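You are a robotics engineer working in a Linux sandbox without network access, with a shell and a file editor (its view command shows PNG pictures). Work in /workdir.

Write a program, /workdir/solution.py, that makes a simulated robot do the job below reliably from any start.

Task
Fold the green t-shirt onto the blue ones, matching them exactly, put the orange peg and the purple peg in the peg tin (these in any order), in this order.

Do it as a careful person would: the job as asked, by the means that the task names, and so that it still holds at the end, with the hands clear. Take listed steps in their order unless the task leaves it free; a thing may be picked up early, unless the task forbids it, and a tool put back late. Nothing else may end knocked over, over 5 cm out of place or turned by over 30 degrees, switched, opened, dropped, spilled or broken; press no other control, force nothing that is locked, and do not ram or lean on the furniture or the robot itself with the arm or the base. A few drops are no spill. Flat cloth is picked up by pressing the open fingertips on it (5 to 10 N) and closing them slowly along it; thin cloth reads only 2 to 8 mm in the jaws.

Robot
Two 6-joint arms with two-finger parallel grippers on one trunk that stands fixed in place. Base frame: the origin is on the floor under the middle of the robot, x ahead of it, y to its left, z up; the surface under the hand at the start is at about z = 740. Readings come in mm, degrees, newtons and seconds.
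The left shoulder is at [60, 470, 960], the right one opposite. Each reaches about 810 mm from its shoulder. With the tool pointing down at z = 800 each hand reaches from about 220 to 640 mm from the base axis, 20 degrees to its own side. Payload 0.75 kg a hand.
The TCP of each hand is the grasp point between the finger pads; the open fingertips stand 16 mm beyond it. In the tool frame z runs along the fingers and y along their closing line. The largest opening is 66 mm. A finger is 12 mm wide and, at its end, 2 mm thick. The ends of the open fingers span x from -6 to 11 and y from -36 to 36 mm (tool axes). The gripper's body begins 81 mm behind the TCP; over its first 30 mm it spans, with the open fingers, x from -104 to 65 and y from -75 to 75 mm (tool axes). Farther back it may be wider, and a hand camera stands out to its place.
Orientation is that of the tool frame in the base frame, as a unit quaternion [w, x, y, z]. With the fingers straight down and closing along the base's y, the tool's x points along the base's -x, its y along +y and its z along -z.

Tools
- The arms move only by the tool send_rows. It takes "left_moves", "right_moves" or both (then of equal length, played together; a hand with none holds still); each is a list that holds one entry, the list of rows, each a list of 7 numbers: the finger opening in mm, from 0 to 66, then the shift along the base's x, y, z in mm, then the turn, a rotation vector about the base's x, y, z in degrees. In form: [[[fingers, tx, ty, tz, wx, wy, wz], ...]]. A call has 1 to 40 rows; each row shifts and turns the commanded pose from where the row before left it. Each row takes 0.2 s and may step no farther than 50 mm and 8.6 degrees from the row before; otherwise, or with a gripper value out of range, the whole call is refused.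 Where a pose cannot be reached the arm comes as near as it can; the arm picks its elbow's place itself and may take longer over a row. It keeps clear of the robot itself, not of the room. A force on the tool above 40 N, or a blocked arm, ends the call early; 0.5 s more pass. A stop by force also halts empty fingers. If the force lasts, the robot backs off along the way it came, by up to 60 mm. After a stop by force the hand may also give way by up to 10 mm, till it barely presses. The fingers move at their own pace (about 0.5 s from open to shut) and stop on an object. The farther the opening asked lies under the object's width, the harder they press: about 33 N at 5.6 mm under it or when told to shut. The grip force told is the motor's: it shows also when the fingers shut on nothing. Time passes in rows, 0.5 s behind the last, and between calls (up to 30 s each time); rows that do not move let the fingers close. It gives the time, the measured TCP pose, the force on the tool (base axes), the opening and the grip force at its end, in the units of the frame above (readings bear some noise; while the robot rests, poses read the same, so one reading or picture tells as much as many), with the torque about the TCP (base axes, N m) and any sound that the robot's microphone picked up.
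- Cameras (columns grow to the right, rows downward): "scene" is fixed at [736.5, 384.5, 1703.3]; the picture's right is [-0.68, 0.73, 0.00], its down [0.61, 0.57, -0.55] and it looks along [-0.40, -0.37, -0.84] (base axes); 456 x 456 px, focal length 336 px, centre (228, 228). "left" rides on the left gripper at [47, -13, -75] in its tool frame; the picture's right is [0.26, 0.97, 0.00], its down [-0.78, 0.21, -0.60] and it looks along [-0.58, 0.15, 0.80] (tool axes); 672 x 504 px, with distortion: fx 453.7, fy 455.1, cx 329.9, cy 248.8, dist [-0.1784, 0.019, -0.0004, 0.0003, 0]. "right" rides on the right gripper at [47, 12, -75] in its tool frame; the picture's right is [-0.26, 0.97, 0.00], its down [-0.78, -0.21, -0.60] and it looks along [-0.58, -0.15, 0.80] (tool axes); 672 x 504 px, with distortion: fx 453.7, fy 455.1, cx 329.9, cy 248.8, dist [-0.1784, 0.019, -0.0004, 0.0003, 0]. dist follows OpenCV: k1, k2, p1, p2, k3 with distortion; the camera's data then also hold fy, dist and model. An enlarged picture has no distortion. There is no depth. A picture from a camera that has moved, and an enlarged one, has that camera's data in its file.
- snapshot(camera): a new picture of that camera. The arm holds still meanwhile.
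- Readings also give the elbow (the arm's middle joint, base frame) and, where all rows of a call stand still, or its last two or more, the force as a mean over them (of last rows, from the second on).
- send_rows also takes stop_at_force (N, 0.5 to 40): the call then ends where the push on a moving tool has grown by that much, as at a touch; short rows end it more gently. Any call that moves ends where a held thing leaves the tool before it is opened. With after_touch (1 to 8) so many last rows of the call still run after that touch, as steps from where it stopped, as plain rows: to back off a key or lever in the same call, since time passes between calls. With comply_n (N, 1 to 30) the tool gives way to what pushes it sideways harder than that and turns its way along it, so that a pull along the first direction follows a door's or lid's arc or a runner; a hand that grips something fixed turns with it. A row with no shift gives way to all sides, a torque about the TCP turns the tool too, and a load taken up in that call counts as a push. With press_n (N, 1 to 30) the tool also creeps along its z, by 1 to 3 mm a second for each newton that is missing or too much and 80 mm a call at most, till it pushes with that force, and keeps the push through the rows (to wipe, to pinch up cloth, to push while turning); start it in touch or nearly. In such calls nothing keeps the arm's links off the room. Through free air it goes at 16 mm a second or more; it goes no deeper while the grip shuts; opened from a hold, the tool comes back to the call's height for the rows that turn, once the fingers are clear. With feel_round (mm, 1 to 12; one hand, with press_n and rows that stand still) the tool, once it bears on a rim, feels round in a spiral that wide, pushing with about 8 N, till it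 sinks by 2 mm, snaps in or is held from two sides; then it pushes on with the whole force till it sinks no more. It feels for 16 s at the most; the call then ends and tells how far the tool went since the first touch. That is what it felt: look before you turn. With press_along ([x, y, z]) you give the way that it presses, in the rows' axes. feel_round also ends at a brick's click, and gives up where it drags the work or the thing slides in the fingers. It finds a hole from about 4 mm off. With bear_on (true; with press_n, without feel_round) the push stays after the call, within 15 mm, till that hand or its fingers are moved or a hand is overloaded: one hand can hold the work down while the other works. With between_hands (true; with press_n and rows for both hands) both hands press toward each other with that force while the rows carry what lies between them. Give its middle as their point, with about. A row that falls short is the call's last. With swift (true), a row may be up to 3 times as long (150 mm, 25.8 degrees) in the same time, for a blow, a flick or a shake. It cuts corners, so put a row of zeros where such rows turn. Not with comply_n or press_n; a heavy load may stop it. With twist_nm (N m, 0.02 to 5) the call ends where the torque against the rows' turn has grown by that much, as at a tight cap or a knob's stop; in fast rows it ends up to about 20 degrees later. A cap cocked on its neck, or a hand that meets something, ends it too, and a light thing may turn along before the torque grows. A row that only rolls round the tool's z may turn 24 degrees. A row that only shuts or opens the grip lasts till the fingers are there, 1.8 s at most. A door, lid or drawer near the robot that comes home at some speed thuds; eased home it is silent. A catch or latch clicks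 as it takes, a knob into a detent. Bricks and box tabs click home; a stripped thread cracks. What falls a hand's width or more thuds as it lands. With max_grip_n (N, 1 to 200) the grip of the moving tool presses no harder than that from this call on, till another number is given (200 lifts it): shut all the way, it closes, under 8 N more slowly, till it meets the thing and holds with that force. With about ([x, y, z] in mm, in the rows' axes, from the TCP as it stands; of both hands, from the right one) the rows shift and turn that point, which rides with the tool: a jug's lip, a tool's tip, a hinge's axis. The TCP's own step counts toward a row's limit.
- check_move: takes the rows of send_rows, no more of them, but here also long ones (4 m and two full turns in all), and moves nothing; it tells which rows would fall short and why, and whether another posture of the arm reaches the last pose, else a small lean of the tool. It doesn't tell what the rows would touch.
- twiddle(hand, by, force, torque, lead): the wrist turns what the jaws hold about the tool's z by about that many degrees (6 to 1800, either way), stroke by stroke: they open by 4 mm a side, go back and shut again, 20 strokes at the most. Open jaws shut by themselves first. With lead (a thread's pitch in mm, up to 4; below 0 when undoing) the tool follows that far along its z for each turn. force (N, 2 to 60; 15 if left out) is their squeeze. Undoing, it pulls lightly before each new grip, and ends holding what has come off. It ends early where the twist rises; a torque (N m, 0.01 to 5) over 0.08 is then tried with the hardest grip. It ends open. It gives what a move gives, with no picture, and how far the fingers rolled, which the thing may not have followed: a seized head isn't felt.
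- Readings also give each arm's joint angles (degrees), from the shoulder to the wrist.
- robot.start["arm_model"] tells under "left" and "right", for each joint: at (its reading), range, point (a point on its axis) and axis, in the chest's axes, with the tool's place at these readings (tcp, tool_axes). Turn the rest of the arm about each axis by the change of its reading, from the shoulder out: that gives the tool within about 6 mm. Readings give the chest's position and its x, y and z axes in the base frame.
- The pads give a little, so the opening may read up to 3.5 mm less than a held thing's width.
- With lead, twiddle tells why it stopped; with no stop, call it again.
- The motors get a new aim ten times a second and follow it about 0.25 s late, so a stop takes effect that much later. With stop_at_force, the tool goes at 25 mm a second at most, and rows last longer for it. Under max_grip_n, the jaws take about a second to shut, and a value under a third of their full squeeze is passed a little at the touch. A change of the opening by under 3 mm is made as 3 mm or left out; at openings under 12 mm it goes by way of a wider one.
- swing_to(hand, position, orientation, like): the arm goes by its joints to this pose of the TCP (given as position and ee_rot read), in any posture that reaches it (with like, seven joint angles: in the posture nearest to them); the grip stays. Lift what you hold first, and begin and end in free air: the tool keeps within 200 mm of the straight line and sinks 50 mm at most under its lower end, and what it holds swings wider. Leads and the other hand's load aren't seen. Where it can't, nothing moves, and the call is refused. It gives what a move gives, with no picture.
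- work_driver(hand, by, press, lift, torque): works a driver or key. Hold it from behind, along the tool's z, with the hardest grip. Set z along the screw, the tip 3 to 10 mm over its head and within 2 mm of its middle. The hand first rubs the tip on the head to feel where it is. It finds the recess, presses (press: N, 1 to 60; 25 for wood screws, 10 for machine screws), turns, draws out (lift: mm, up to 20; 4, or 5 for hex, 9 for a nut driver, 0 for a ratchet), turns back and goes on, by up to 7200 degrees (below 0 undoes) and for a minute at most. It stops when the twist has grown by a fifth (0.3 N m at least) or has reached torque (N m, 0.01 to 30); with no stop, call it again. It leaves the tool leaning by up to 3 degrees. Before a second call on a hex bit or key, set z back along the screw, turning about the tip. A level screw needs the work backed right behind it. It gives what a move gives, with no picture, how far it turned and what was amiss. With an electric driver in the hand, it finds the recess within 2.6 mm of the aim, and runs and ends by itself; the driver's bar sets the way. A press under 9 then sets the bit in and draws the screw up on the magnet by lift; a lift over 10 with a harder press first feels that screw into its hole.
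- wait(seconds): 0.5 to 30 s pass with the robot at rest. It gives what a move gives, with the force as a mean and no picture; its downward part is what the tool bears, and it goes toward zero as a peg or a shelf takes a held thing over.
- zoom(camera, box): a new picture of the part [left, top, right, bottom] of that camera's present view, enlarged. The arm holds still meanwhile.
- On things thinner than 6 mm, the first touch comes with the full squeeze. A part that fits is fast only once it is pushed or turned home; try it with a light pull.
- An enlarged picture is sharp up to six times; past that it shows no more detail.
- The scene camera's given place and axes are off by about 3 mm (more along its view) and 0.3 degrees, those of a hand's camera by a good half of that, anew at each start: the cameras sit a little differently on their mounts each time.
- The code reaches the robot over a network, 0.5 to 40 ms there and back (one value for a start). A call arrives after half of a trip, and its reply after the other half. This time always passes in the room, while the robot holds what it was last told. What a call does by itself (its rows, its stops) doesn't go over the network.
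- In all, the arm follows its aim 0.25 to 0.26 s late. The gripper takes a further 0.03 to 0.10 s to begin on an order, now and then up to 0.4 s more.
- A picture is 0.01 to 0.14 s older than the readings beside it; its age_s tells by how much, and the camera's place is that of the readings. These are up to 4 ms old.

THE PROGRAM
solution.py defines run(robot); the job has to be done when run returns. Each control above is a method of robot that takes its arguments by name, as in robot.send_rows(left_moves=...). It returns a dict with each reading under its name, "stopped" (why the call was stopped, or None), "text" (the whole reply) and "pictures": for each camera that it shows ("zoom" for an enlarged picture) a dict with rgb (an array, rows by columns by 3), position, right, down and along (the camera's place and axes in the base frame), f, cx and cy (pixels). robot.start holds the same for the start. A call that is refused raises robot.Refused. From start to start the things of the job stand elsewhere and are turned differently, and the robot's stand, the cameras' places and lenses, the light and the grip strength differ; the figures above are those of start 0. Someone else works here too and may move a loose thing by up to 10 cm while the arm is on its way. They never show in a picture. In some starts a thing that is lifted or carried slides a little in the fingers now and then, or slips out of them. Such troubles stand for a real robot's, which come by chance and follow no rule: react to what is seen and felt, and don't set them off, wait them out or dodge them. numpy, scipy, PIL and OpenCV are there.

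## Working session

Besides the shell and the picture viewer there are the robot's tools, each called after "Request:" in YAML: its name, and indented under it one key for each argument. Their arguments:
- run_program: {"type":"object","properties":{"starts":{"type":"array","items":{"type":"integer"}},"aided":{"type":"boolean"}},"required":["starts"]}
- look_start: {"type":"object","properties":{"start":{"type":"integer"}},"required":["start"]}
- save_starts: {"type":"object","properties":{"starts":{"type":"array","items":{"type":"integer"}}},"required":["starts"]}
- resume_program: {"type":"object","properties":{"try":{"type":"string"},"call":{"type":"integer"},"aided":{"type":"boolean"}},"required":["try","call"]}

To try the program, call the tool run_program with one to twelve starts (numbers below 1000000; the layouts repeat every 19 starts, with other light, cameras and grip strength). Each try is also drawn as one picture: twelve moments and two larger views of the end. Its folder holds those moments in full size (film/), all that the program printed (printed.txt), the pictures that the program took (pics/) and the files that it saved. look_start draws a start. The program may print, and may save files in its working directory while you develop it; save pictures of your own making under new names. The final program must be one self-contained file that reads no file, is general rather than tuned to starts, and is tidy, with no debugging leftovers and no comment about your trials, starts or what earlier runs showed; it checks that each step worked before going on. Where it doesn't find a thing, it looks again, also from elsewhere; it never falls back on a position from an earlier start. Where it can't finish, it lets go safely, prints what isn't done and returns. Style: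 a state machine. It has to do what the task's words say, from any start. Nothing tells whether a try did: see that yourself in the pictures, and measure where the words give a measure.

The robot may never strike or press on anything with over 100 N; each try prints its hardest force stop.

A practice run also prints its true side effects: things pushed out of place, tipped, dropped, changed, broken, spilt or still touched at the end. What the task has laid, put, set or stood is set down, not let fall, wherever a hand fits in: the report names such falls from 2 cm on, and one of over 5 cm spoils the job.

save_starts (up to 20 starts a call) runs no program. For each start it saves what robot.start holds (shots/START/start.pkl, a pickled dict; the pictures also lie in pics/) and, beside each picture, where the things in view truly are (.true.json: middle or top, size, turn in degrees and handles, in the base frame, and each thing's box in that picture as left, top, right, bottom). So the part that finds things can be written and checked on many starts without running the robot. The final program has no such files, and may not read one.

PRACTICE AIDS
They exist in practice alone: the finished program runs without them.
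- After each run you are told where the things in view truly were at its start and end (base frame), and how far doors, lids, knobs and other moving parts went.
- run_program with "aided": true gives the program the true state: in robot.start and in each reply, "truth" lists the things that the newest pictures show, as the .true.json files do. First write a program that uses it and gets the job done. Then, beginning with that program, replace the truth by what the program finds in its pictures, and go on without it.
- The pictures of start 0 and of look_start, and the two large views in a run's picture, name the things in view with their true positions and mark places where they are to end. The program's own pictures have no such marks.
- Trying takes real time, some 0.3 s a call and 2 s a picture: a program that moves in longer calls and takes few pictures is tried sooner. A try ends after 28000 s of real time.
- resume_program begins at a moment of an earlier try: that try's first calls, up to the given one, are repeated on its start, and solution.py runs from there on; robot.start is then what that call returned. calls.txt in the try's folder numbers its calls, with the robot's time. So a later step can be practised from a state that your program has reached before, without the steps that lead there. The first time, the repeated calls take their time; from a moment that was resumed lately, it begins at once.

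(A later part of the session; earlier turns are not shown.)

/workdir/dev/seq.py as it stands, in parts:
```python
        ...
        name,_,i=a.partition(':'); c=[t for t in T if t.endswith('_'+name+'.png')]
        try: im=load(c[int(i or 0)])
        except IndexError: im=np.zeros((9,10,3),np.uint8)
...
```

```bash
cd /workdir && cat dev/p3_move.py
```

```text
# ---------------------------------------------------------------- moving

FINGERTIPS = np.array([0.0, 0.0, 16.0])                 # from the TCP, in tool axes
WRIST_BEHIND_TIPS, WRIST_REACH = 216.0, 584.0
JOINTS = [0, 1, 3, 4, 5, 6]                             # those of the seven readings that move
DEAD_BAND = np.array([0.2, 1.25, 0.9, 0.1, 0.4, 0.1])   # how far each joint trails its command
HAND_CORNERS = np.array([(x, y, z) for z in (-97, -127) for x, y in
                         ((25, 75), (25, -75), (-25, 75), (-25, -75), (65, 0), (-104, 0))])


@dataclass
class Step:
    """Where a hand's fingertips go next; what is left out stays as it is."""
    tip: np.ndarray = None
    turn: Rotation = None
    opening: float = None
    rows: int = 1         # at least so many
    stride: float = 35.0  # mm a row at most


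class Arm:
    """One arm: its readings, and rows that allow for its soft, sticking joints."""

    def __init__(self, hand, start):
        model, chest = start["arm_model"][hand], np.array(start["chest position"])
        self.hand = hand
        self.zero = np.array(model["at"])[JOINTS]
        self.limits = np.array(model["range"])[JOINTS]
        self.pivots = np.array(model["point"])[JOINTS] + chest
        self.axes = np.array(model["axis"])[JOINTS]
        self.axes /= np.linalg.norm(self.axes, axis=1)[:, None]
        self.tcp = np.array(model["tcp"]) + chest
        self.tool = Rotation.from_matrix(np.array(model["tool_axes"]).T).as_matrix()
        self.shoulder = self.pivots[1]
        self.read(start)
        self.opening = float(np.clip(self.width, 0, 66))
        self.start_afresh()

    def read(self, reply):
        w, x, y, z = reply[self.hand + "_ee_rot"]
        self.turn = Rotation.from_quat([x, y, z, w])
        self.tip = np.array(reply[self.hand + "_position"]) + self.turn.apply(FINGERTIPS)
        self.width = reply[self.hand + "_width"]
        self.push = reply[self.hand + "_wrist_force"][2]
        self.joints = self.solve(self.tip, self.turn,
                                 np.array(reply[self.hand + "_joint angles"])[JOINTS])

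    def start_afresh(self):
        """Take the measured pose for the commanded one, as the robot does after a stop."""
        self.aim, self.aim_turn, self.aim_joints = self.tip.copy(), self.turn, self.joints.copy()
        self.sent, self.sent_turn = self.tip - self.turn.apply(FINGERTIPS), self.turn
        self.slack, self.bias, self.behind = np.zeros(6), np.zeros(6), False

    def forward(self, joints):
        """The TCP, the tool's axes and the Jacobian at these joint angles."""
        turn, shift, axes, pivots = np.eye(3), np.zeros(3), [], []
        own_turns = Rotation.from_rotvec(self.axes * np.radians(joints - self.zero)[:, None])
        for axis, pivot, own in zip(self.axes, self.pivots, own_turns.as_matrix()):
            axes.append(turn @ axis)
            pivots.append(turn @ pivot + shift)
            shift, turn = shift + turn @ (pivot - own @ pivot), turn @ own
        tcp, axes = turn @ self.tcp + shift, np.array(axes)
        return tcp, turn @ self.tool, np.vstack([np.cross(axes, tcp - pivots).T, 200 * axes.T])

    def solve(self, tip, turn, joints):
        """Joint angles for a pose of the fingertips, found from these on."""
        goal, goal_axes = tip - turn.apply(FINGERTIPS), turn.as_matrix()
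        for _ in range(30):
            tcp, axes, jacobian = self.forward(joints)
            miss = np.r_[goal - tcp, 200 * Rotation.from_matrix(goal_axes @ axes.T).as_rotvec()]
            if np.linalg.norm(miss) < 0.1:
                break
            step = np.degrees(np.linalg.solve(jacobian.T @ jacobian + 25 * np.eye(6),
                                              jacobian.T @ miss))
            joints = joints + step * min(1, 15 / np.abs(step).max())
            joints = np.clip(joints, self.limits[:, 0] + 3, self.limits[:, 1] - 3)
        return joints

    def heading(self, tip):
        return bearing(tip - self.shoulder)

    def within_reach(self, tip, turn):
        """The turn, leaned away from the shoulder as far as it takes to reach tip."""
        for lean in range(0, 56):
            leaned = tilt(lean, self.heading(tip)) * turn
            wrist = tip - leaned.apply([0, 0, WRIST_BEHIND_TIPS])
            if np.linalg.norm(wrist - self.shoulder) <= WRIST_REACH:
                return leaned
        raise Trouble(f"the {self.hand} hand cannot reach {np.round(tip)}")

    def give(self):
        """By how many mm a newton of downward push bends the arm at its aim."""
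        return (np.linalg.norm((self.aim - self.shoulder)[:2]) / 550) ** 3

    def row(self, tip, turn, opening):
        """The row that takes the fingertips on to this pose."""
        joints = self.solve(tip, self.within_reach(tip, turn), self.aim_joints)
        self.slack = np.clip(self.slack + (joints - self.aim_joints) / 0.4, -1, 1)
        self.aim, self.aim_turn, self.aim_joints, self.opening = tip, turn, joints, opening
        tcp, axes, _ = self.forward(joints + DEAD_BAND * self.slack + self.bias)
        shift = tcp - self.sent
        twist = (Rotation.from_matrix(axes) * self.sent_turn.inv()).as_rotvec(degrees=True)
        excess = max(np.linalg.norm(shift) / 49.5, np.linalg.norm(twist) / 8.5, 1)
        shift, twist, self.behind = shift / excess, twist / excess, excess > 1
        self.sent = self.sent + shift
        self.sent_turn = Rotation.from_rotvec(twist, degrees=True) * self.sent_turn
        return [float(value) for value in (opening, *shift, *twist)]

    def rows_needed(self, step):
        far = 0 if step.tip is None else np.linalg.norm(step.tip - self.aim)
        angle = 0 if step.turn is None else np.degrees((step.turn * self.aim_turn.inv()).magnitude())
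        return int(np.ceil(max(step.rows, far / step.stride, angle / 7)))

    def rows(self, step, count):
        tip, turn, opening = self.aim, self.aim_turn, self.opening
        shift = np.zeros(3) if step.tip is None else step.tip - tip
        twist = np.zeros(3) if step.turn is None else (step.turn * turn.inv()).as_rotvec()
        widening = 0 if step.opening is None else step.opening - opening
        return [self.row(tip + t * shift, Rotation.from_rotvec(t * twist) * turn, opening + t * widening)
                for t in np.arange(1, count + 1) / count]

    def note_press(self):
        """A press has moved the command: it now lies below the touch by the arm's give."""
        sunk = UP * (self.tip[2] - max(self.push - 3, 0) * self.give() - self.aim[2])
        self.aim, self.sent = self.aim + sunk, self.sent + sunk
        self.aim_joints = self.solve(self.aim, self.within_reach(self.aim, self.aim_turn),
                                     self.aim_joints)

    def hides(self, tip, eye, points):
        """The share of the points that the arm would hide from eye, pointing down at tip."""
        out, wrist = way(self.heading(tip)), tip + WRIST_BEHIND_TIPS * UP
        span = wrist - self.shoulder
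        apart = np.linalg.norm(span)
        rise = (UP * (span @ out) - out * span[2]) / apart
        elbow = self.shoulder + span / 2 + rise * np.sqrt(max(303 ** 2 - apart ** 2 / 4, 0))
        parts = [(p, 60) for a, b in ((self.shoulder, elbow), (elbow, wrist))
                 for p in np.linspace(a, b, 7)]
        parts += [(tip + 35 * UP, 50), (tip + 120 * UP, 95), (tip + 125 * UP + 80 * out, 55)]
        rays = (points - eye) / np.linalg.norm(points - eye, axis=1)[:, None]
        return np.any([np.linalg.norm(np.cross(rays, p - eye), axis=1) < r for p, r in parts], 0).mean()


def clears_body(tip, turn):
    """Whether the gripper keeps off the robot's trunk in this pose."""
    corners = tip + turn.apply(HAND_CORNERS)
    return not np.any((corners[:, 0] < BODY_FRONT + 18) & (corners[:, 2] < BODY_HEIGHTS[1] + 18))


class Rig:
    """Both arms and the cameras."""

    def __init__(self, robot):
        self.robot = robot
        self.scene = robot.start["pictures"]["scene"]
        self.arm = {hand: Arm(hand, robot.start) for hand in SIDE}

    def play(self, paths, settle=False, press=None):
        """Play a list of steps for each hand. False if the robot stopped early.

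        With settle, the miss at the end, in free air, is allowed for in later moves.
        With press, the tool keeps pushing down with that many newtons.
        """
        arms = [self.arm[hand] for hand in paths]
        rows = {arm.hand: [] for arm in arms}
        for steps in zip_longest(*paths.values(), fillvalue=Step()):
            count = max(arm.rows_needed(step) for arm, step in zip(arms, steps))
            for arm, step in zip(arms, steps):
                rows[arm.hand] += arm.rows(step, count)
        while any(arm.behind for arm in arms):
            for arm in arms:
                rows[arm.hand] += arm.rows(Step(), 1)
        options = {"press_n": press, "press_along": [0, 0, -1]} if press else {}
        for first in range(0, len(rows[arms[0].hand]), 40):
            moves = {hand + "_moves": [own[first:first + 40]] for hand, own in rows.items()}
            reply = self.robot.send_rows(**moves, **options)
            for arm in self.arm.values():
                arm.read(reply)
            if reply["stopped"]:
                for arm in arms:
                    arm.start_afresh()
                return False
        for arm in arms:
            if press:
                arm.note_press()
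            elif settle and np.abs(arm.aim_joints - arm.joints).max() < 4:
                arm.bias += 0.7 * np.clip(arm.aim_joints - arm.joints, -2, 2)
        return True

    def move(self, hand, *steps, **options):
        return self.play({hand: steps}, **options)

    def route(self, hand, tip, turn, opening=None, height=110.0):
        """Steps that go over everything on the table to a pose in free air."""
        arm = self.arm[hand]
        level = max(TABLE + height, min(arm.aim[2], tip[2]))
        steps = []
        if np.linalg.norm((tip - arm.aim)[:2]) > 60:
            if arm.aim[2] < level - 5:
                steps.append(Step(np.r_[arm.aim[:2], level]))
            over = np.r_[tip[:2], max(level, tip[2])]
            steps += self.swing(arm, steps[0].tip if steps else arm.aim, over, turn)
        return steps + [Step(tip, turn, opening, rows=2, stride=25)]

    def follow(self, routes):
        if routes and not self.play(routes, settle=True):
            raise Trouble("an arm was stopped on its way")

    def travel(self, hand, *pose, **options):
        self.follow({hand: self.route(hand, *pose, **options)})

    @staticmethod
    def swing(arm, start, end, turn):
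        """Steps along a line that turn the wrist the way its range allows."""
        def split(rotation):
            along = rotation.apply([0, 0, 1])
            lean = tilt(np.degrees(np.arccos(min(-along[2], 1))), bearing(along))
            return lean.as_rotvec(), bearing((lean.inv() * rotation).apply([-1, 0, 0]))

        (lean0, yaw0), (lean1, yaw1) = split(arm.aim_turn), split(turn)
        rolled = arm.heading(start) + SIDE[arm.hand] * arm.aim_joints[-1]
        yaw0 = rolled + wrap(yaw0 - rolled)
        yaw1 = arm.heading(end) + wrap(yaw1 - arm.heading(end))
        count = 1 + int(abs(yaw1 - yaw0) // 60)
        return [Step(start + t * (end - start), Rotation.from_rotvec(lean0 + t * (lean1 - lean0))
                     * fingers_down(yaw0 + t * (yaw1 - yaw0)), stride=45)
                for t in np.arange(1, count + 1) / count]

    def park(self, region, hands=tuple(SIDE)):
        """Raise the hands to their own sides, where they hide least of a region."""
        points = np.array([spot(x, y, 10) for x in np.linspace(*region[:2], 9)
                           for y in np.linspace(*region[2:], 9)])
        routes = {}
        for hand in hands:
            arm = self.arm[hand]
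            places = [arm.shoulder - 20 * UP + reach * way(SIDE[hand] * angle)
                      for angle in (-45, -20, 0, 20, 45) for reach in (330, 430)]
            place = min(places, key=lambda p: arm.hides(p, self.scene["position"], points)
                        + np.linalg.norm(p - arm.aim) / 15000)
            if np.linalg.norm(place - arm.aim) > 1:
                routes[hand] = self.route(hand, place, fingers_down(arm.heading(place)))
        self.follow(routes)

    def scene_view(self, region, height):
        corners = project(self.scene, [spot(x, y, height) for x in region[:2] for y in region[2:]])
        size = np.array(self.scene["rgb"].shape[1::-1])
        low, high = np.clip(corners.min(0), 0, size), np.clip(corners.max(0), 0, size)
        half = np.clip((high - low).max(), 60, size.min()) / 2
        middle = np.clip((low + high) / 2, half, size - half)
        box = [int(edge) for edge in (*(middle - half), *(middle + half))]
        return TopView(self.robot.zoom(camera="scene", box=box)["pictures"]["zoom"], region, height)

    def hand_view(self, hand, region, height):
        return TopView(self.robot.snapshot(camera=hand)["pictures"][hand], region, height)
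```

```bash
cd /workdir && cat dev/p4_job.py; cat dev/hook.py dev/e.py dev/mk.sh
```

```text
# ---------------------------------------------------------------- the job

PEGS = ("orange", "purple")
SHIRT_REGION = (150, 760, -480, 320)
STRIP_REGION = (160, 720, -480, 200)
PILE_REGION = (150, 600, -760, -220)
TIN_REGION = (360, 800, -700, -180)
PEG_REGIONS = ((150, 700, -160, 580), (150, 760, -720, -100))
FOLDING_PLACE = spot(196, -10)   # of the hem's middle: both hands reach every fold from here
RELAY = spot(340, 0)             # both hands reach a peg that lies here
SLEEVE_GRIP = (336.0, 228.0)     # u, v
PEG_CARRY = 38.0

PILE_HEIGHT = 42.0

P = dict(du=10, plan='R', crease=222, loss=14, lift=0.65, hem_bite=33, slip=3, hem_z=35, peak=80, lean=15, bite=42, lay=50, end_z=16, end_v=30)


class State(Enum):
    CLEAR_PEGS = auto()
    CENTRE_SHIRT = auto()
    FOLD_RIGHT = auto()
    FOLD_LEFT = auto()
    FOLD_HEM = auto()
    BRING_ALONGSIDE = auto()
    STACK = auto()
    SQUARE_UP = auto()
    FETCH_PEG = auto()
    STOW_PEG = auto()
    DONE = auto()


class Job:
    """The state machine. Each state's method does one step, checks it and names the next state."""

    MOST_VISITS = 8

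    def __init__(self, robot):
        self.rig = Rig(robot)
        self.shirt = None
        self.pile = None
        self.stacked = False
        self.pegs_left = list(PEGS)

    def run(self, state=State.CLEAR_PEGS):
        visits = Counter()
        while state is not State.DONE:
            visits[state] += 1
            if visits[state] > self.MOST_VISITS:
                raise Trouble(f"the step {state.name} does not succeed")
            state = getattr(self, state.name.lower())()

    # ---- finding things

    def views(self, region, height):
        """Views of a region: from the scene camera, then from a hand that looks down on it."""
        self.rig.park(region)
        yield self.rig.scene_view(region, height)
        x, y = np.mean(region[:2]), np.mean(region[2:])
        hand = "left" if y > 0 else "right"
        quarter = (region[3] - region[2]) / 4
        for across in (0, quarter, -quarter):
            tip = spot(np.clip(x - 110, 310, 450), SIDE[hand] * max(SIDE[hand] * (y + across), 20), 250)
            self.rig.travel(hand, tip, fingers_down(0, 18, 180), opening=66)
            yield self.rig.hand_view(hand, region, height)

    def find(self, name, see, regions, height):
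        for region in regions:
            for view in self.views(region, height):
                found = see(view)
                if found is not None:
                    return found
        raise Trouble(f"the {name} is not to be seen")

    def find_shirt(self, shape, sizes=(), height=3):
        self.shirt = self.find("shirt", lambda view: see_shirt(view, shape, sizes),
                               [STRIP_REGION if sizes else SHIRT_REGION], height)

    def find_peg(self, colour):
        return self.find(colour + " peg", lambda view: see_peg(view, colour), PEG_REGIONS, 8)

    # ---- making room

    def pull_needed(self):
        """The shift that brings the open shirt within reach of both hands, if it isn't."""
        pull = FOLDING_PLACE + (19 * (P['plan'] == 'R'), 0, 0) - self.shirt.frame.at(0, 0)
        pull[1] -= 330 * np.sin(np.radians(self.shirt.frame.yaw))
        return pull if np.abs(pull).max() > 18 else np.zeros(3)

    def room_for(self, peg):
        """How far a peg lies from where the shirt is pulled and its sleeve taken."""
        pull = self.pull_needed()
        points = peg.to_base([(u, 0) for u in (-44, -22, 0, 22, 44)])
        gaps = [from_polygon(points, self.shirt.outline() + t * pull[:2])[0].min()
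                for t in np.linspace(0, 1, 6)]
        finger = self.shirt.frame.at(SLEEVE_GRIP[0], SLEEVE_GRIP[1] + 46) + pull
        return min(*gaps, np.linalg.norm(points - finger[:2], axis=1).min() - 12)

    def clear_pegs(self):
        self.find_shirt(open_shape)
        pegs = {colour: self.find_peg(colour) for colour in PEGS}
        for colour, peg in pegs.items():
            if self.room_for(peg) < 24:
                other = next(p for c, p in pegs.items() if c != colour)
                places = [Frame(x, y, peg.yaw) for x in range(300, 580, 30) for y in range(240, 540, 30)]
                places = [p for p in places if self.room_for(p) > 60
                          and np.hypot(p.x - other.x, p.y - other.y) > 125]
                place = min(places, key=lambda p: np.hypot(p.x - peg.x, p.y - peg.y))
                if self.pick_peg("left", colour, peg, [self.shirt.outline(), other.to_base(PEG.outline)]):
                    self.set_peg("left", place.at(0, 0))
                return State.CLEAR_PEGS
        return State.CENTRE_SHIRT

    def centre_shirt(self):
        """Slide the shirt by its leading part, under the fingertips of one hand."""
        pull = self.pull_needed()
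        if not pull.any():
            return State.FOLD_RIGHT
        start = self.shirt.frame.at(SHIRT_MIDDLE, 0) + 130 * pull / np.linalg.norm(pull)
        hand = "left" if start[1] > -70 else "right"
        arm = self.rig.arm[hand]
        self.rig.travel(hand, start + 45 * UP, fingers_down(arm.heading(start)), opening=50)
        self.touch_down(hand, start)
        self.rig.move(hand, Step(arm.aim + pull * (1 + 6 / np.linalg.norm(pull)), stride=14), press=5)
        self.rig.move(hand, Step(np.r_[arm.tip[:2], TABLE + 60], stride=20))
        return State.CLEAR_PEGS

    # ---- handling cloth

    def touch_down(self, hand, tip, force=6):
        self.rig.move(hand, Step(tip + 20 * UP, stride=20), Step(tip + 7 * UP, rows=2))
        self.rig.move(hand, Step(rows=5), press=force)

    def hover(self, hand, tip, turn, opening, height):
        """Hold the fingertips a little over tip, and return the view from there."""
        self.rig.travel(hand, tip + 65 * UP, turn, opening)
        self.rig.move(hand, Step(tip + 40 * UP, rows=2), settle=True)
        return self.rig.hand_view(hand, around(tip, 115 if height > 15 else 65), height)

    def pinch(self, hand, grip, inward, yaw, opening, lean=0.0, thickness=0.0):
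        """Pin the cloth at grip with one finger and sweep its edge up with the other.

        Returns where the grip was made, or None if the jaws came up empty.
        """
        arm, turn = self.rig.arm[hand], fingers_down(yaw, lean, inward)
        back = -np.cos(np.radians(lean)) * way(inward) + np.sin(np.radians(lean)) * UP
        view = self.hover(hand, grip + back * opening / 2 + thickness / 2 * UP, turn, opening,
                          5 + thickness / 3)
        shift = see_shift(view, shirt_rim(view), self.shirt.outline())
        grip = grip if shift is None else grip + shift
        self.touch_down(hand, grip + back * opening / 2)
        shut = arm.aim - back * opening / 2
        self.rig.move(hand, Step(shut + back * 6.5, opening=13, rows=3), Step(shut, opening=0),
                      Step(rows=2), press=None if lean > 15 else 6)
        if self.holds_cloth(hand):
            return grip
        self.rig.move(hand, Step(opening=25), Step(grip + 50 * UP))
        return None

    def holds_cloth(self, hand):
        return self.rig.arm[hand].width > 0.6

    def fold_side(self, hand):
        """Carry a sleeve over the body; that side of the shirt follows it."""
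        frame, side, arm = self.shirt.frame, SIDE[hand], self.rig.arm[hand]
        u, v = SLEEVE_GRIP
        inward = frame.yaw - side * 90
        grip = self.pinch(hand, frame.at(u, side * v), inward, frame.yaw, opening=46)
        if grip is None:
            return
        frame = frame.shifted(grip - frame.at(u, side * v))
        crease = FOLDED_WIDTH / 2
        radius = v - crease - 5
        arc = []
        for angle in np.radians(np.arange(30, 181, 30)):
            done = (1 - np.cos(angle)) / 2
            arc.append(Step(frame.at(u + P["du"] * done, side * (crease + radius * np.cos(angle)),
                                     4 + 18 * done + 0.7 * radius * np.sin(angle)), stride=25))
        self.rig.move(hand, *arc)
        beyond = arm.aim + 25 * way(inward)
        self.rig.move(hand, Step(opening=35), Step(), Step(beyond, stride=15),
                      Step(beyond + 70 * UP - 30 * way(arm.heading(beyond))))

    def fold_right(self):
        self.fold_side("right")
        self.find_shirt(one_side_shape, [FOLDED_WIDTH / 2] * 2, 5)
        return State.FOLD_LEFT

    def fold_left(self):
        self.fold_side("left")
        self.find_shirt(strip_shape, [FOLDED_WIDTH / 2] * 2, 9)
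        return State.FOLD_HEM

    def fold_hem(self):
        """Take both edges near one end and turn that half over like a page, rolling the wrists."""
        shirt, frame = self.shirt, self.shirt.frame
        sign = 1 if P["plan"] == "F" else -1
        u = max(70.0, 268 - frame.x) if sign > 0 else 365.0
        grips = {}
        skew, roll, first = (0, 175, 48) if sign > 0 else (12, 137, 36)
        for hand in ("right", "left"):
            inward = frame.yaw - SIDE[hand] * 90
            for deeper in (0, 8, 8):
                grips[hand] = self.pinch(hand, frame.at(u, SIDE[hand] * shirt.half_width(u)) + (P["hem_bite"] + deeper) * way(inward),
                                         inward, frame.yaw + SIDE[hand] * skew, opening=54 + deeper, lean=5, thickness=0 if sign > 0 else 16)
                if grips[hand] is not None:
                    break
            else:
                raise Trouble("the shirt's edge cannot be picked up")
            grips[hand] = grips[hand] - P["slip"] * way(inward)
            self.rig.move(hand, Step(grips[hand] + 16 * UP, fingers_down(frame.yaw + SIDE[hand] * skew, first, inward), rows=9))
        radius = abs(P["crease"] - u) - P["loss"] / 2
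        arcs = {hand: [] for hand in grips}
        for angle in range(15, 181, 15):
            done, rad = angle / 180, np.radians(angle)
            shift = (sign * radius * (1 - np.cos(rad)) * way(frame.yaw)
                     + (16 + (P["hem_z"] - 16) * done + P["lift"] * radius * np.sin(rad)) * UP)
            for hand, grip in grips.items():
                side, back = SIDE[hand], 0 if sign > 0 else 12 * done
                arcs[hand].append(Step(grip + shift, fingers_down(
                    frame.yaw + side * (skew + sign * roll * done), first + (52 - first) * done + (P["peak"] - 26 - first / 2) * np.sin(rad),
                    frame.yaw - side * (90 + back))))
        self.rig.play(arcs)
        self.note("halved")
        out = {hand: way(frame.yaw + SIDE[hand] * 85) for hand in grips}
        self.rig.play({hand: [Step(opening=24), Step(),
                              Step(self.rig.arm[hand].aim + 45 * out[hand] + 18 * UP, stride=15),
                              Step(self.rig.arm[hand].aim + 80 * out[hand] + 90 * UP)] for hand in grips})
        self.turned = sign > 0
        return State.BRING_ALONGSIDE

    def bring_alongside(self):
        """Slide the folded shirt under the fingertips to the pile's side, collar ahead."""
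        self.pile = self.pile or self.find("pile", see_pile, [PILE_REGION], 25)
        self.find_shirt(packet_shape, [FOLDED_LENGTH, FOLDED_WIDTH / 2], 18)
        frame, arm = self.shirt.frame, self.rig.arm["right"]
        start = frame.at(0, 0)
        goal = self.pile.at(0, FOLDED_WIDTH + (70 if P["plan"] == "R" else 20))
        goal[0] = max(goal[0], BODY_FRONT + FOLDED_LENGTH / 2 + 20)
        angle = self.pile.yaw - frame.yaw - (0 if self.turned else 180)
        if np.linalg.norm(goal - start) < 22 and abs(angle) < 7:
            return State.STACK
        yaw = arm.heading(start) - angle / 2
        self.rig.travel("right", start + 70 * UP, fingers_down(yaw), opening=66)
        self.touch_down("right", start + 12 * UP, force=8)
        steps, level = [], (arm.aim[2] - TABLE) * UP
        if abs(angle) > 20:
            middle = spot(max(start[0], 355), max(start[1], goal[1] + 30))
            steps = [Step(middle + level, stride=15)]
            steps += [Step(turn=fingers_down(yaw + t * angle)) for t in (1 / 3, 2 / 3, 1)]
        elif start[0] > goal[0] + 60:
            steps = [Step(spot(goal[0] + 30, max(start[1] - 80, goal[1])) + level, stride=15)]
        self.rig.move("right", *steps, Step(goal + level, fingers_down(yaw + angle), stride=15), press=8)
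        self.rig.move("right", Step(np.r_[arm.tip[:2], TABLE + 80], stride=20))
        self.turned = True
        return State.BRING_ALONGSIDE

    def stack(self):
        """Take the folded shirt by one side and draw it up onto the pile."""
        pile, frame, arm, bite = self.pile, self.shirt.frame, self.rig.arm["right"], P["bite"]
        half, side = self.shirt.half_width(0), -1 if P["plan"] == "R" else 1
        grip = self.pinch("right", frame.at(0, side * (half - bite)), frame.yaw - side * 90, frame.yaw,
                          opening=66, lean=P["lean"], thickness=40)
        if grip is None:
            raise Trouble("missed")
        self.note("grabbed")
        u, v = pile.to_own(grip)
        end = -half + P["end_v"]
        if side < 0:
            path = [(v - 15, 45, 25), (v - 55, 100, 25), (55, 118, 25), (0, 112, 30)]
        else:
            hinge, radius = v - (2 * half - bite), 2 * half - bite
            path = [(hinge + radius * np.cos(np.radians(a)), 10 + 0.92 * radius * np.sin(np.radians(a)), lean)
                    for a, lean in ((20, -35), (45, -30), (70, -15), (95, 0), (120, 15))]
        path += [(end + 25, PILE_HEIGHT + 45, P["lay"] - 10), (end, PILE_HEIGHT + P["end_z"], P["lay"])]
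        steps = [Step(pile.at(u * max(0, 1 - i / (len(path) - 3)) - 3, across, height),
                      fingers_down(pile.yaw, lean, pile.yaw + 90), stride=16)
                 for i, (across, height, lean) in enumerate(path)]
        self.rig.move("right", *steps[:3])
        self.note("over")
        self.rig.move("right", *steps[3:])
        self.note("laid")
        back = arm.aim_turn.apply([0, 0, -1])
        self.rig.move("right", Step(opening=24), Step(), Step(arm.aim + 55 * back - 15 * UP, stride=15),
                      Step(arm.aim + 80 * back + 60 * UP))
        return State.SQUARE_UP

    def note(self, name):
        pass

    def square_up(self):
        region = around(self.pile.at(0, 0), 190)
        self.rig.park(region)
        see_shirt(self.rig.scene_view(region, 58), packet_shape, [FOLDED_LENGTH, FOLDED_WIDTH / 2])
        self.stacked = True
        return State.FETCH_PEG

    # ---- handling pegs

    def peg_grip(self, hand, peg, obstacles):
        """Where along a peg, and with what turn, the hand takes it with most room."""
        def room(along):
            fingers = peg.to_base([(along, v) for v in (-24, 24)])
            gaps = [from_polygon(fingers, outline)[0].min() for outline in obstacles]
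            return min(*gaps, peg.at(along, 0)[0] - BODY_FRONT - 35, 20) - abs(along) / 10

        tip = peg.at(max((0, -10, 10, -20, 20), key=room), 0, 3)
        heading = self.rig.arm[hand].heading(tip)
        yaw = heading + wrap(peg.yaw - heading, 180)
        turns = [fingers_down(yaw, lean, 180) for lean in (0, 8, 16, 24)]
        return tip, next((turn for turn in turns if clears_body(tip, turn)), turns[-1])

    def holds_peg(self, hand):
        return 9 < self.rig.arm[hand].width < 26

    def pick_peg(self, hand, colour, peg, obstacles=()):
        """Take a peg up off the table. False if it is no longer there or was missed."""
        arm = self.rig.arm[hand]
        for _ in range(4):
            tip, turn = self.peg_grip(hand, peg, obstacles)
            self.rig.travel(hand, tip + 75 * UP, turn, opening=46)
            self.rig.move(hand, Step(tip + 50 * UP, rows=2), settle=True)
            seen = see_peg(self.rig.hand_view(hand, around(tip, 150), 8), colour)
            if seen is None:
                return False
            moved = np.hypot(seen.x - peg.x, seen.y - peg.y) > 20 or abs(wrap(seen.yaw - peg.yaw, 180)) > 15
            peg = seen
            if not moved:
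                break
        tip, turn = self.peg_grip(hand, peg, obstacles)
        self.rig.move(hand, Step(tip + 30 * UP, turn, rows=2))
        self.touch_down(hand, tip, force=3)
        tip[2] = arm.tip[2] + 4
        self.rig.move(hand, Step(tip, rows=2), Step(opening=22, rows=2), Step(opening=0), Step())
        if self.holds_peg(hand):
            clear = np.r_[max(tip[0], 270), tip[1:]]
            self.rig.move(hand, Step(tip + 12 * UP, rows=2), Step(clear + 12 * UP, stride=20),
                          Step(clear + PEG_CARRY * UP, rows=2))
        if self.holds_peg(hand):
            return True
        self.rig.move(hand, Step(opening=46), Step(arm.aim + 70 * UP))
        return False

    def set_peg(self, hand, place):
        """Carry the peg low to a place on the table and set it down there."""
        arm = self.rig.arm[hand]
        self.rig.move(hand, Step(place + PEG_CARRY * UP, stride=30), settle=True)
        if self.holds_peg(hand):
            self.touch_down(hand, place + 5 * UP, force=3)
        self.let_go_of_peg(hand)

    def let_go_of_peg(self, hand):
        arm = self.rig.arm[hand]
        level = np.r_[arm.aim[:2], arm.tip[2]]
        self.rig.move(hand, Step(level), Step(opening=22), Step(level + 25 * UP, rows=2),
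                      Step(level + 85 * UP, stride=30))

    def fetch_peg(self):
        """Bring the next peg to where the right hand reaches it."""
        if not self.pegs_left:
            self.rig.park(TIN_REGION)
            return State.DONE
        colour = self.pegs_left[0]
        peg = self.find_peg(colour)
        if np.linalg.norm((peg.at(0, 0) - self.rig.arm["right"].shoulder)[:2]) < 590:
            return State.STOW_PEG
        if self.pick_peg("left", colour, peg):
            self.set_peg("left", RELAY)
        return State.FETCH_PEG

    def stow_peg(self):
        """Set the next peg down in the tin, lengthwise, each peg on its own side."""
        colour, arm = self.pegs_left[0], self.rig.arm["right"]
        tin = self.find("tin", see_tin, [TIN_REGION], 30)
        if not self.pick_peg("right", colour, self.find_peg(colour)):
            return State.FETCH_PEG
        across = 11 if colour == PEGS[0] else -11
        self.rig.move("right", Step(spot(520, -150, PEG_CARRY), stride=30))
        for _ in range(4):
            heading = arm.heading(tin.at(0, 0))
            yaw = heading + wrap(tin.yaw - heading, 180)
            self.rig.travel("right", tin.at(0, across, 80) - 62 * way(yaw), fingers_down(yaw), height=80)
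            seen = see_tin(self.rig.hand_view("right", around(tin.at(0, 0), 170), 45))
            if seen is None:
                tin = self.find("tin", see_tin, [TIN_REGION], 30)
                continue
            seen.yaw = tin.yaw + wrap(seen.yaw - tin.yaw, 180)
            moved = np.hypot(seen.x - tin.x, seen.y - tin.y) > 20 or abs(seen.yaw - tin.yaw) > 12
            tin = seen
            if not moved:
                break
        yaw += wrap(tin.yaw - yaw, 180)
        self.rig.move("right", Step(tin.at(0, across, 78), fingers_down(yaw), rows=2),
                      Step(tin.at(0, across, 62), rows=2), settle=True)
        self.touch_down("right", tin.at(0, across, 8), force=3)
        self.let_go_of_peg("right")
        self.rig.hand_view("right", around(tin.at(0, 0), 100), 12)
        self.pegs_left.pop(0)
        return State.FETCH_PEG


def run(robot):
    job = Job(robot)
    try:
        job.run()
    except (Trouble, robot.Refused) as trouble:
        print("Not finished:", trouble)

# ======== dev hooks
import os, re, pickle, glob, time, traceback, json
from PIL import Image
np.set_printoptions(precision=0, suppress=True, linewidth=200)
START=int(re.search(r'start(\d+)',os.getcwd()).group(1)); VAR=START//19
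LOG=open('log.txt','w'); CLOCK=[0.]; TRUTH={}; NV=[0]; JOB=[None]
def log(*a): LOG.write(f'{CLOCK[0]:6.1f} '+' '.join(map(str,a))+'\n'); LOG.flush()
print=log
class Spy:
    def __init__(s,robot): s.r=robot; s.start=robot.start; s.Refused=robot.Refused; s.n=0; s.take(s.start)
    def take(s,r):
        CLOCK[0]=r.get('clock',CLOCK[0]); s.last=r; seen={}
        for o in r.get('truth') or []:
            if o['name'] not in seen or o.get('centre',[0,0,0])[2]>seen[o['name']].get('centre',[0,0,0])[2]: seen[o['name']]=o
        TRUTH.update(seen); return r
    def __getattr__(s,k):
        f=getattr(s.r,k)
        def g(**kw): s.n+=1; return s.take(f(**kw))
        return g
def wrapf(obj,name,after):
    f=getattr(obj,name) if not isinstance(obj,dict) else obj[name]
    def g(*a,**k):
        r=f(*a,**k); after(r,*a,**k); return r
    if isinstance(obj,dict): obj[name]=g
    else: setattr(obj,name,g)
import sys
def caller():
    f=sys._getframe(2); out=[]
    while f and len(out)<2:
        if f.f_code.co_name not in ('g','move','play','<lambda>','views','find','<dictcomp>','follow'): out.append(f.f_code.co_name)
        f=f.f_back
    return '<'.join(out)
def _play(r,s,paths,**k):
    for h in paths:
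        a=s.arm[h]; log(f"  {caller()} {h[0]} tip={a.tip} e={a.tip-a.aim} Fz={a.push:.0f} w={a.width}{' press' if k.get('press') else ''}",'' if r else 'STOP '+s.robot.last['stopped'][:130])
wrapf(Rig,'play',_play)
def save(v,name,polys=(),pts=None):
    im=v.rgb.copy()
    for Q in polys: cv2.polylines(im,[np.int32((Q-v.corner)[:,::-1])],True,(255,255,255),1)
    if pts is not None and len(pts): q=np.int32(pts-v.corner); im[q[:,0],q[:,1]]=(255,0,255)
    NV[0]+=1; Image.fromarray(im[::-1,::-1]).save(f'top_{NV[0]:02d}_{name}.png')
def fr(f): return 'None' if f is None else f'({f.x:.0f},{f.y:.0f},{f.yaw:.1f})'
def tshirt():
    o=TRUTH.get('green t-shirt')
    return '' if not o else f"| true hem {o['own_corners'][0]} {o['own_corners'][1]} neck {o['neck']} top {o['top_z']}".replace('.0','')
def _solid(r,v,c,solid,yaws=None):
    o=TRUTH.get({'blue':'folded blue t-shirt','red':'peg tin'}.get(c,c+' peg'),{})
    log('SEE',c,'hand' if v.eye[2]<1300 else 'scene',fr(r),'| true',o.get('centre'),o.get('yaw'))
    if r is None or v.eye[2]<1300 or c=='blue': save(v,c,[v.silhouette(solid,r)] if r else [])
def _shirt(r,v,shape,sizes):
    name='end' if v.z>780 else shape.__name__[:-6]
    if r is None: log('SEE',name,None); save(v,name); return
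    log('SEE',name,fr(r.frame),r.shape[:2].ravel()[1:] if sizes else '',f'share {r.share:.2f}',tshirt())
    polys=[r.outline()]
    if name=='end' and JOB[0].pile:
        p=JOB[0].pile; polys=[p.to_base(np.array([(114.5,94.5),(114.5,-94.5),(-114.5,-94.5),(-114.5,94.5)]))]
        q=p.to_own(shirt_rim(v)); log('   END centre on pile',p.to_own(r.frame.at(0,0)),f'yaw {r.frame.yaw-p.yaw:.1f}','extent',q.min(0),q.max(0))
    save(v,name,polys)
def _shift(r,v,rim,outline): log('SEE shift',r); save(v,'shift',[outline+(r[:2] if r is not None else 0)],rim)
G=globals(); wrapf(G,'see_solid',_solid); wrapf(G,'see_shirt',_shirt); wrapf(G,'see_shift',_shift)
def _note(s,name):
    a=s.rig.arm['right']; uv=project(s.rig.scene,a.tip-[0,0,min(80,a.tip[2]-760)]); d=s.rig.scene['f']*210/np.linalg.norm(a.tip-s.rig.scene['position']); d=min(d,227); uv=np.clip(uv,d,456-d)
    r=s.rig.robot.zoom(camera='scene',box=[int(x) for x in (*(uv-d),*(uv+d))]); NV[0]+=1
    Image.fromarray(r['pictures']['zoom']['rgb']).save(f'top_{NV[0]:02d}_{name}.png'); log('NOTE',name,tshirt())
Job.note=_note
def mark(job,state):
    d=dict(clock=CLOCK[0],state=state.name,scene=job.rig.scene,arms={h:dict(a.__dict__) for h,a in job.rig.arm.items()},
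           job={k:(('F',v.x,v.y,v.yaw) if isinstance(v,Frame) else ('S',v.frame.x,v.frame.y,v.frame.yaw,v.shape) if isinstance(v,Shirt) else v) for k,v in job.__dict__.items() if k!='rig'})
    pickle.dump(d,open(f'mark_{job.rig.robot.n}.pkl','wb')); log('STATE',state.name,'call',job.rig.robot.n)
for _s in State:
    if hasattr(Job,_s.name.lower()):
        def _mk(st,f):
            def g(s):
                if st.name in STOP_AT: raise Trouble('dev stop')
                mark(s,st); return f(s)
            return g
        setattr(Job,_s.name.lower(),_mk(_s,getattr(Job,_s.name.lower())))
STOP_AT=[]; FIRST=[State.CLEAR_PEGS]
def run(robot):
    spy=Spy(robot)
    try:
        setup(); log({k:v for k,v in P.items()})
        if spy.start['clock']>0.5:
            d=min((pickle.load(open(f,'rb')) for f in glob.glob(f'/workdir/runs/{RESUME}_start{START}*/mark_*.pkl')),key=lambda d:abs(d['clock']-spy.start['clock']))
            job=Job.__new__(Job); job.rig=Rig.__new__(Rig); job.rig.robot=spy; job.rig.scene=d['scene']; job.rig.arm={}
            for h,a in d['arms'].items(): job.rig.arm[h]=Arm.__new__(Arm); job.rig.arm[h].__dict__.update(a)
            for k,v in d['job'].items():
                setattr(job,k,Frame(*v[1:]) if isinstance(v,tuple) and v[0]=='F' else Shirt(Frame(*v[1:4]),v[4],1) if isinstance(v,tuple) and v[0]=='S' else v)
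            FIRST[0]=State[d['state']]; log('resumed',d['clock'],d['state'])
        else: job=Job(spy)
        JOB[0]=job; job.run(FIRST[0]); log('FINISHED')
    except Exception: log(traceback.format_exc()[-900:])
RESUME='*'
def setup():
    P.update([dict(),dict(lean=35),dict(plan='F'),dict(plan='F',lean=35)][VAR%4])
    STOP_AT.append('FETCH_PEG')
cd /workdir; cat dev/p1_base.py dev/p2_see.py dev/p3_move.py dev/p4_job.py > dev/main.py; cat dev/main.py dev/hook.py dev/e.py > solution.py; python3 -m py_compile solution.py; date
```

```bash
cd /workdir && cat dev/view.py && sed -i "s/try: im=load(c\[int(i or 0)\])/try: im=np.array(Image.open(c[int(i or 0)]).convert('RGB'))/" dev/seq.py && python3 dev/seq.py 018 - 210 halved packet:0 packet:-1 grabbed over laid end; ls runs/018_start38
```

```text
import numpy as np, cv2, json, glob, sys, pickle
from PIL import Image
def load(f):
    p=json.load(open(f.replace('.png','.json')))
    p={k:(np.array(v) if isinstance(v,list) else v) for k,v in p.items()}
    p['rgb']=np.array(Image.open(f).convert('RGB')); return p
def proj(p,X):
    d=np.asarray(X,float)-p['position']
    z=d@p['along']; x=d@p['right']/z; y=d@p['down']/z
    if p.get('dist') is not None:
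        k1,k2,p1,p2,k3=p['dist']; r2=x*x+y*y; g=1+k1*r2+k2*r2**2+k3*r2**3
        x,y=x*g+2*p1*x*y+p2*(r2+2*x*x),y*g+p1*(r2+2*y*y)+2*p2*x*y
    return np.stack([p['cx']+p['f']*x,p['cy']+p.get('fy',p['f'])*y],-1)
def ray(p,uv,z):
    d=p['along']+p['right']*(uv[0]-p['cx'])/p['f']+p['down']*(uv[1]-p['cy'])/p.get('fy',p['f'])
    return p['position']+d*(z-p['position'][2])/d[2]
def top(p,x0,x1,y0,y1,z=743,s=1.5,grid=50):
    xs=np.arange(x1,x0,-1/s); ys=np.arange(y1,y0,-1/s)
    X=np.stack(np.meshgrid(xs,ys,indexing='ij'),-1); X=np.concatenate([X,np.full(X.shape[:2]+(1,),z)],-1)
    uv=(proj(p,X)-0.5).astype(np.float32)
    im=cv2.remap(p['rgb'],uv[...,0],uv[...,1],cv2.INTER_CUBIC)
    if grid:
        for x in range(int(np.ceil(x0/grid))*grid,int(x1),grid):
            r=int((x1-x)*s); im[r,::4]=255; cv2.putText(im,str(x),(0,r),0,0.4,(0,0,0),1)
        for y in range(int(np.ceil(y0/grid))*grid,int(y1),grid):
            c=min(int((y1-y)*s),im.shape[1]-1); im[::4,c]=255; cv2.putText(im,str(y),(c,12),0,0.4,(0,0,0),1)
    return im
def sheet(fs,out='pics/v.png',w=450,n=4):
    ims=[Image.open(f).convert('RGB') if isinstance(f,str) else Image.fromarray(f) for f in fs]
    ims=[i.resize((w,int(i.height*w/i.width)),Image.LANCZOS) for i in ims]
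    h=max(i.height for i in ims); n=min(n,len(ims))
    W=Image.new('RGB',(w*n,h*((len(ims)+n-1)//n)))
    for j,i in enumerate(ims): W.paste(i,(w*(j%n),h*(j//n)))
    W.save(out)
calls.txt
film
film.png
log.txt
mark_0.pkl
mark_15.pkl
mark_25.pkl
mark_42.pkl
mark_5.pkl
mark_51.pkl
mark_53.pkl
mark_65.pkl
pics
printed.txt
solution.py
top_01_open.png
top_02_shift.png
top_03_one_side.png
top_04_shift.png
top_05_strip.png
top_06_shift.png
top_07_shift.png
top_08_halved.png
top_09_blue.png
top_10_packet.png
top_11_packet.png
top_12_shift.png
top_13_grabbed.png
top_14_over.png
top_15_laid.png
top_16_end.png
```

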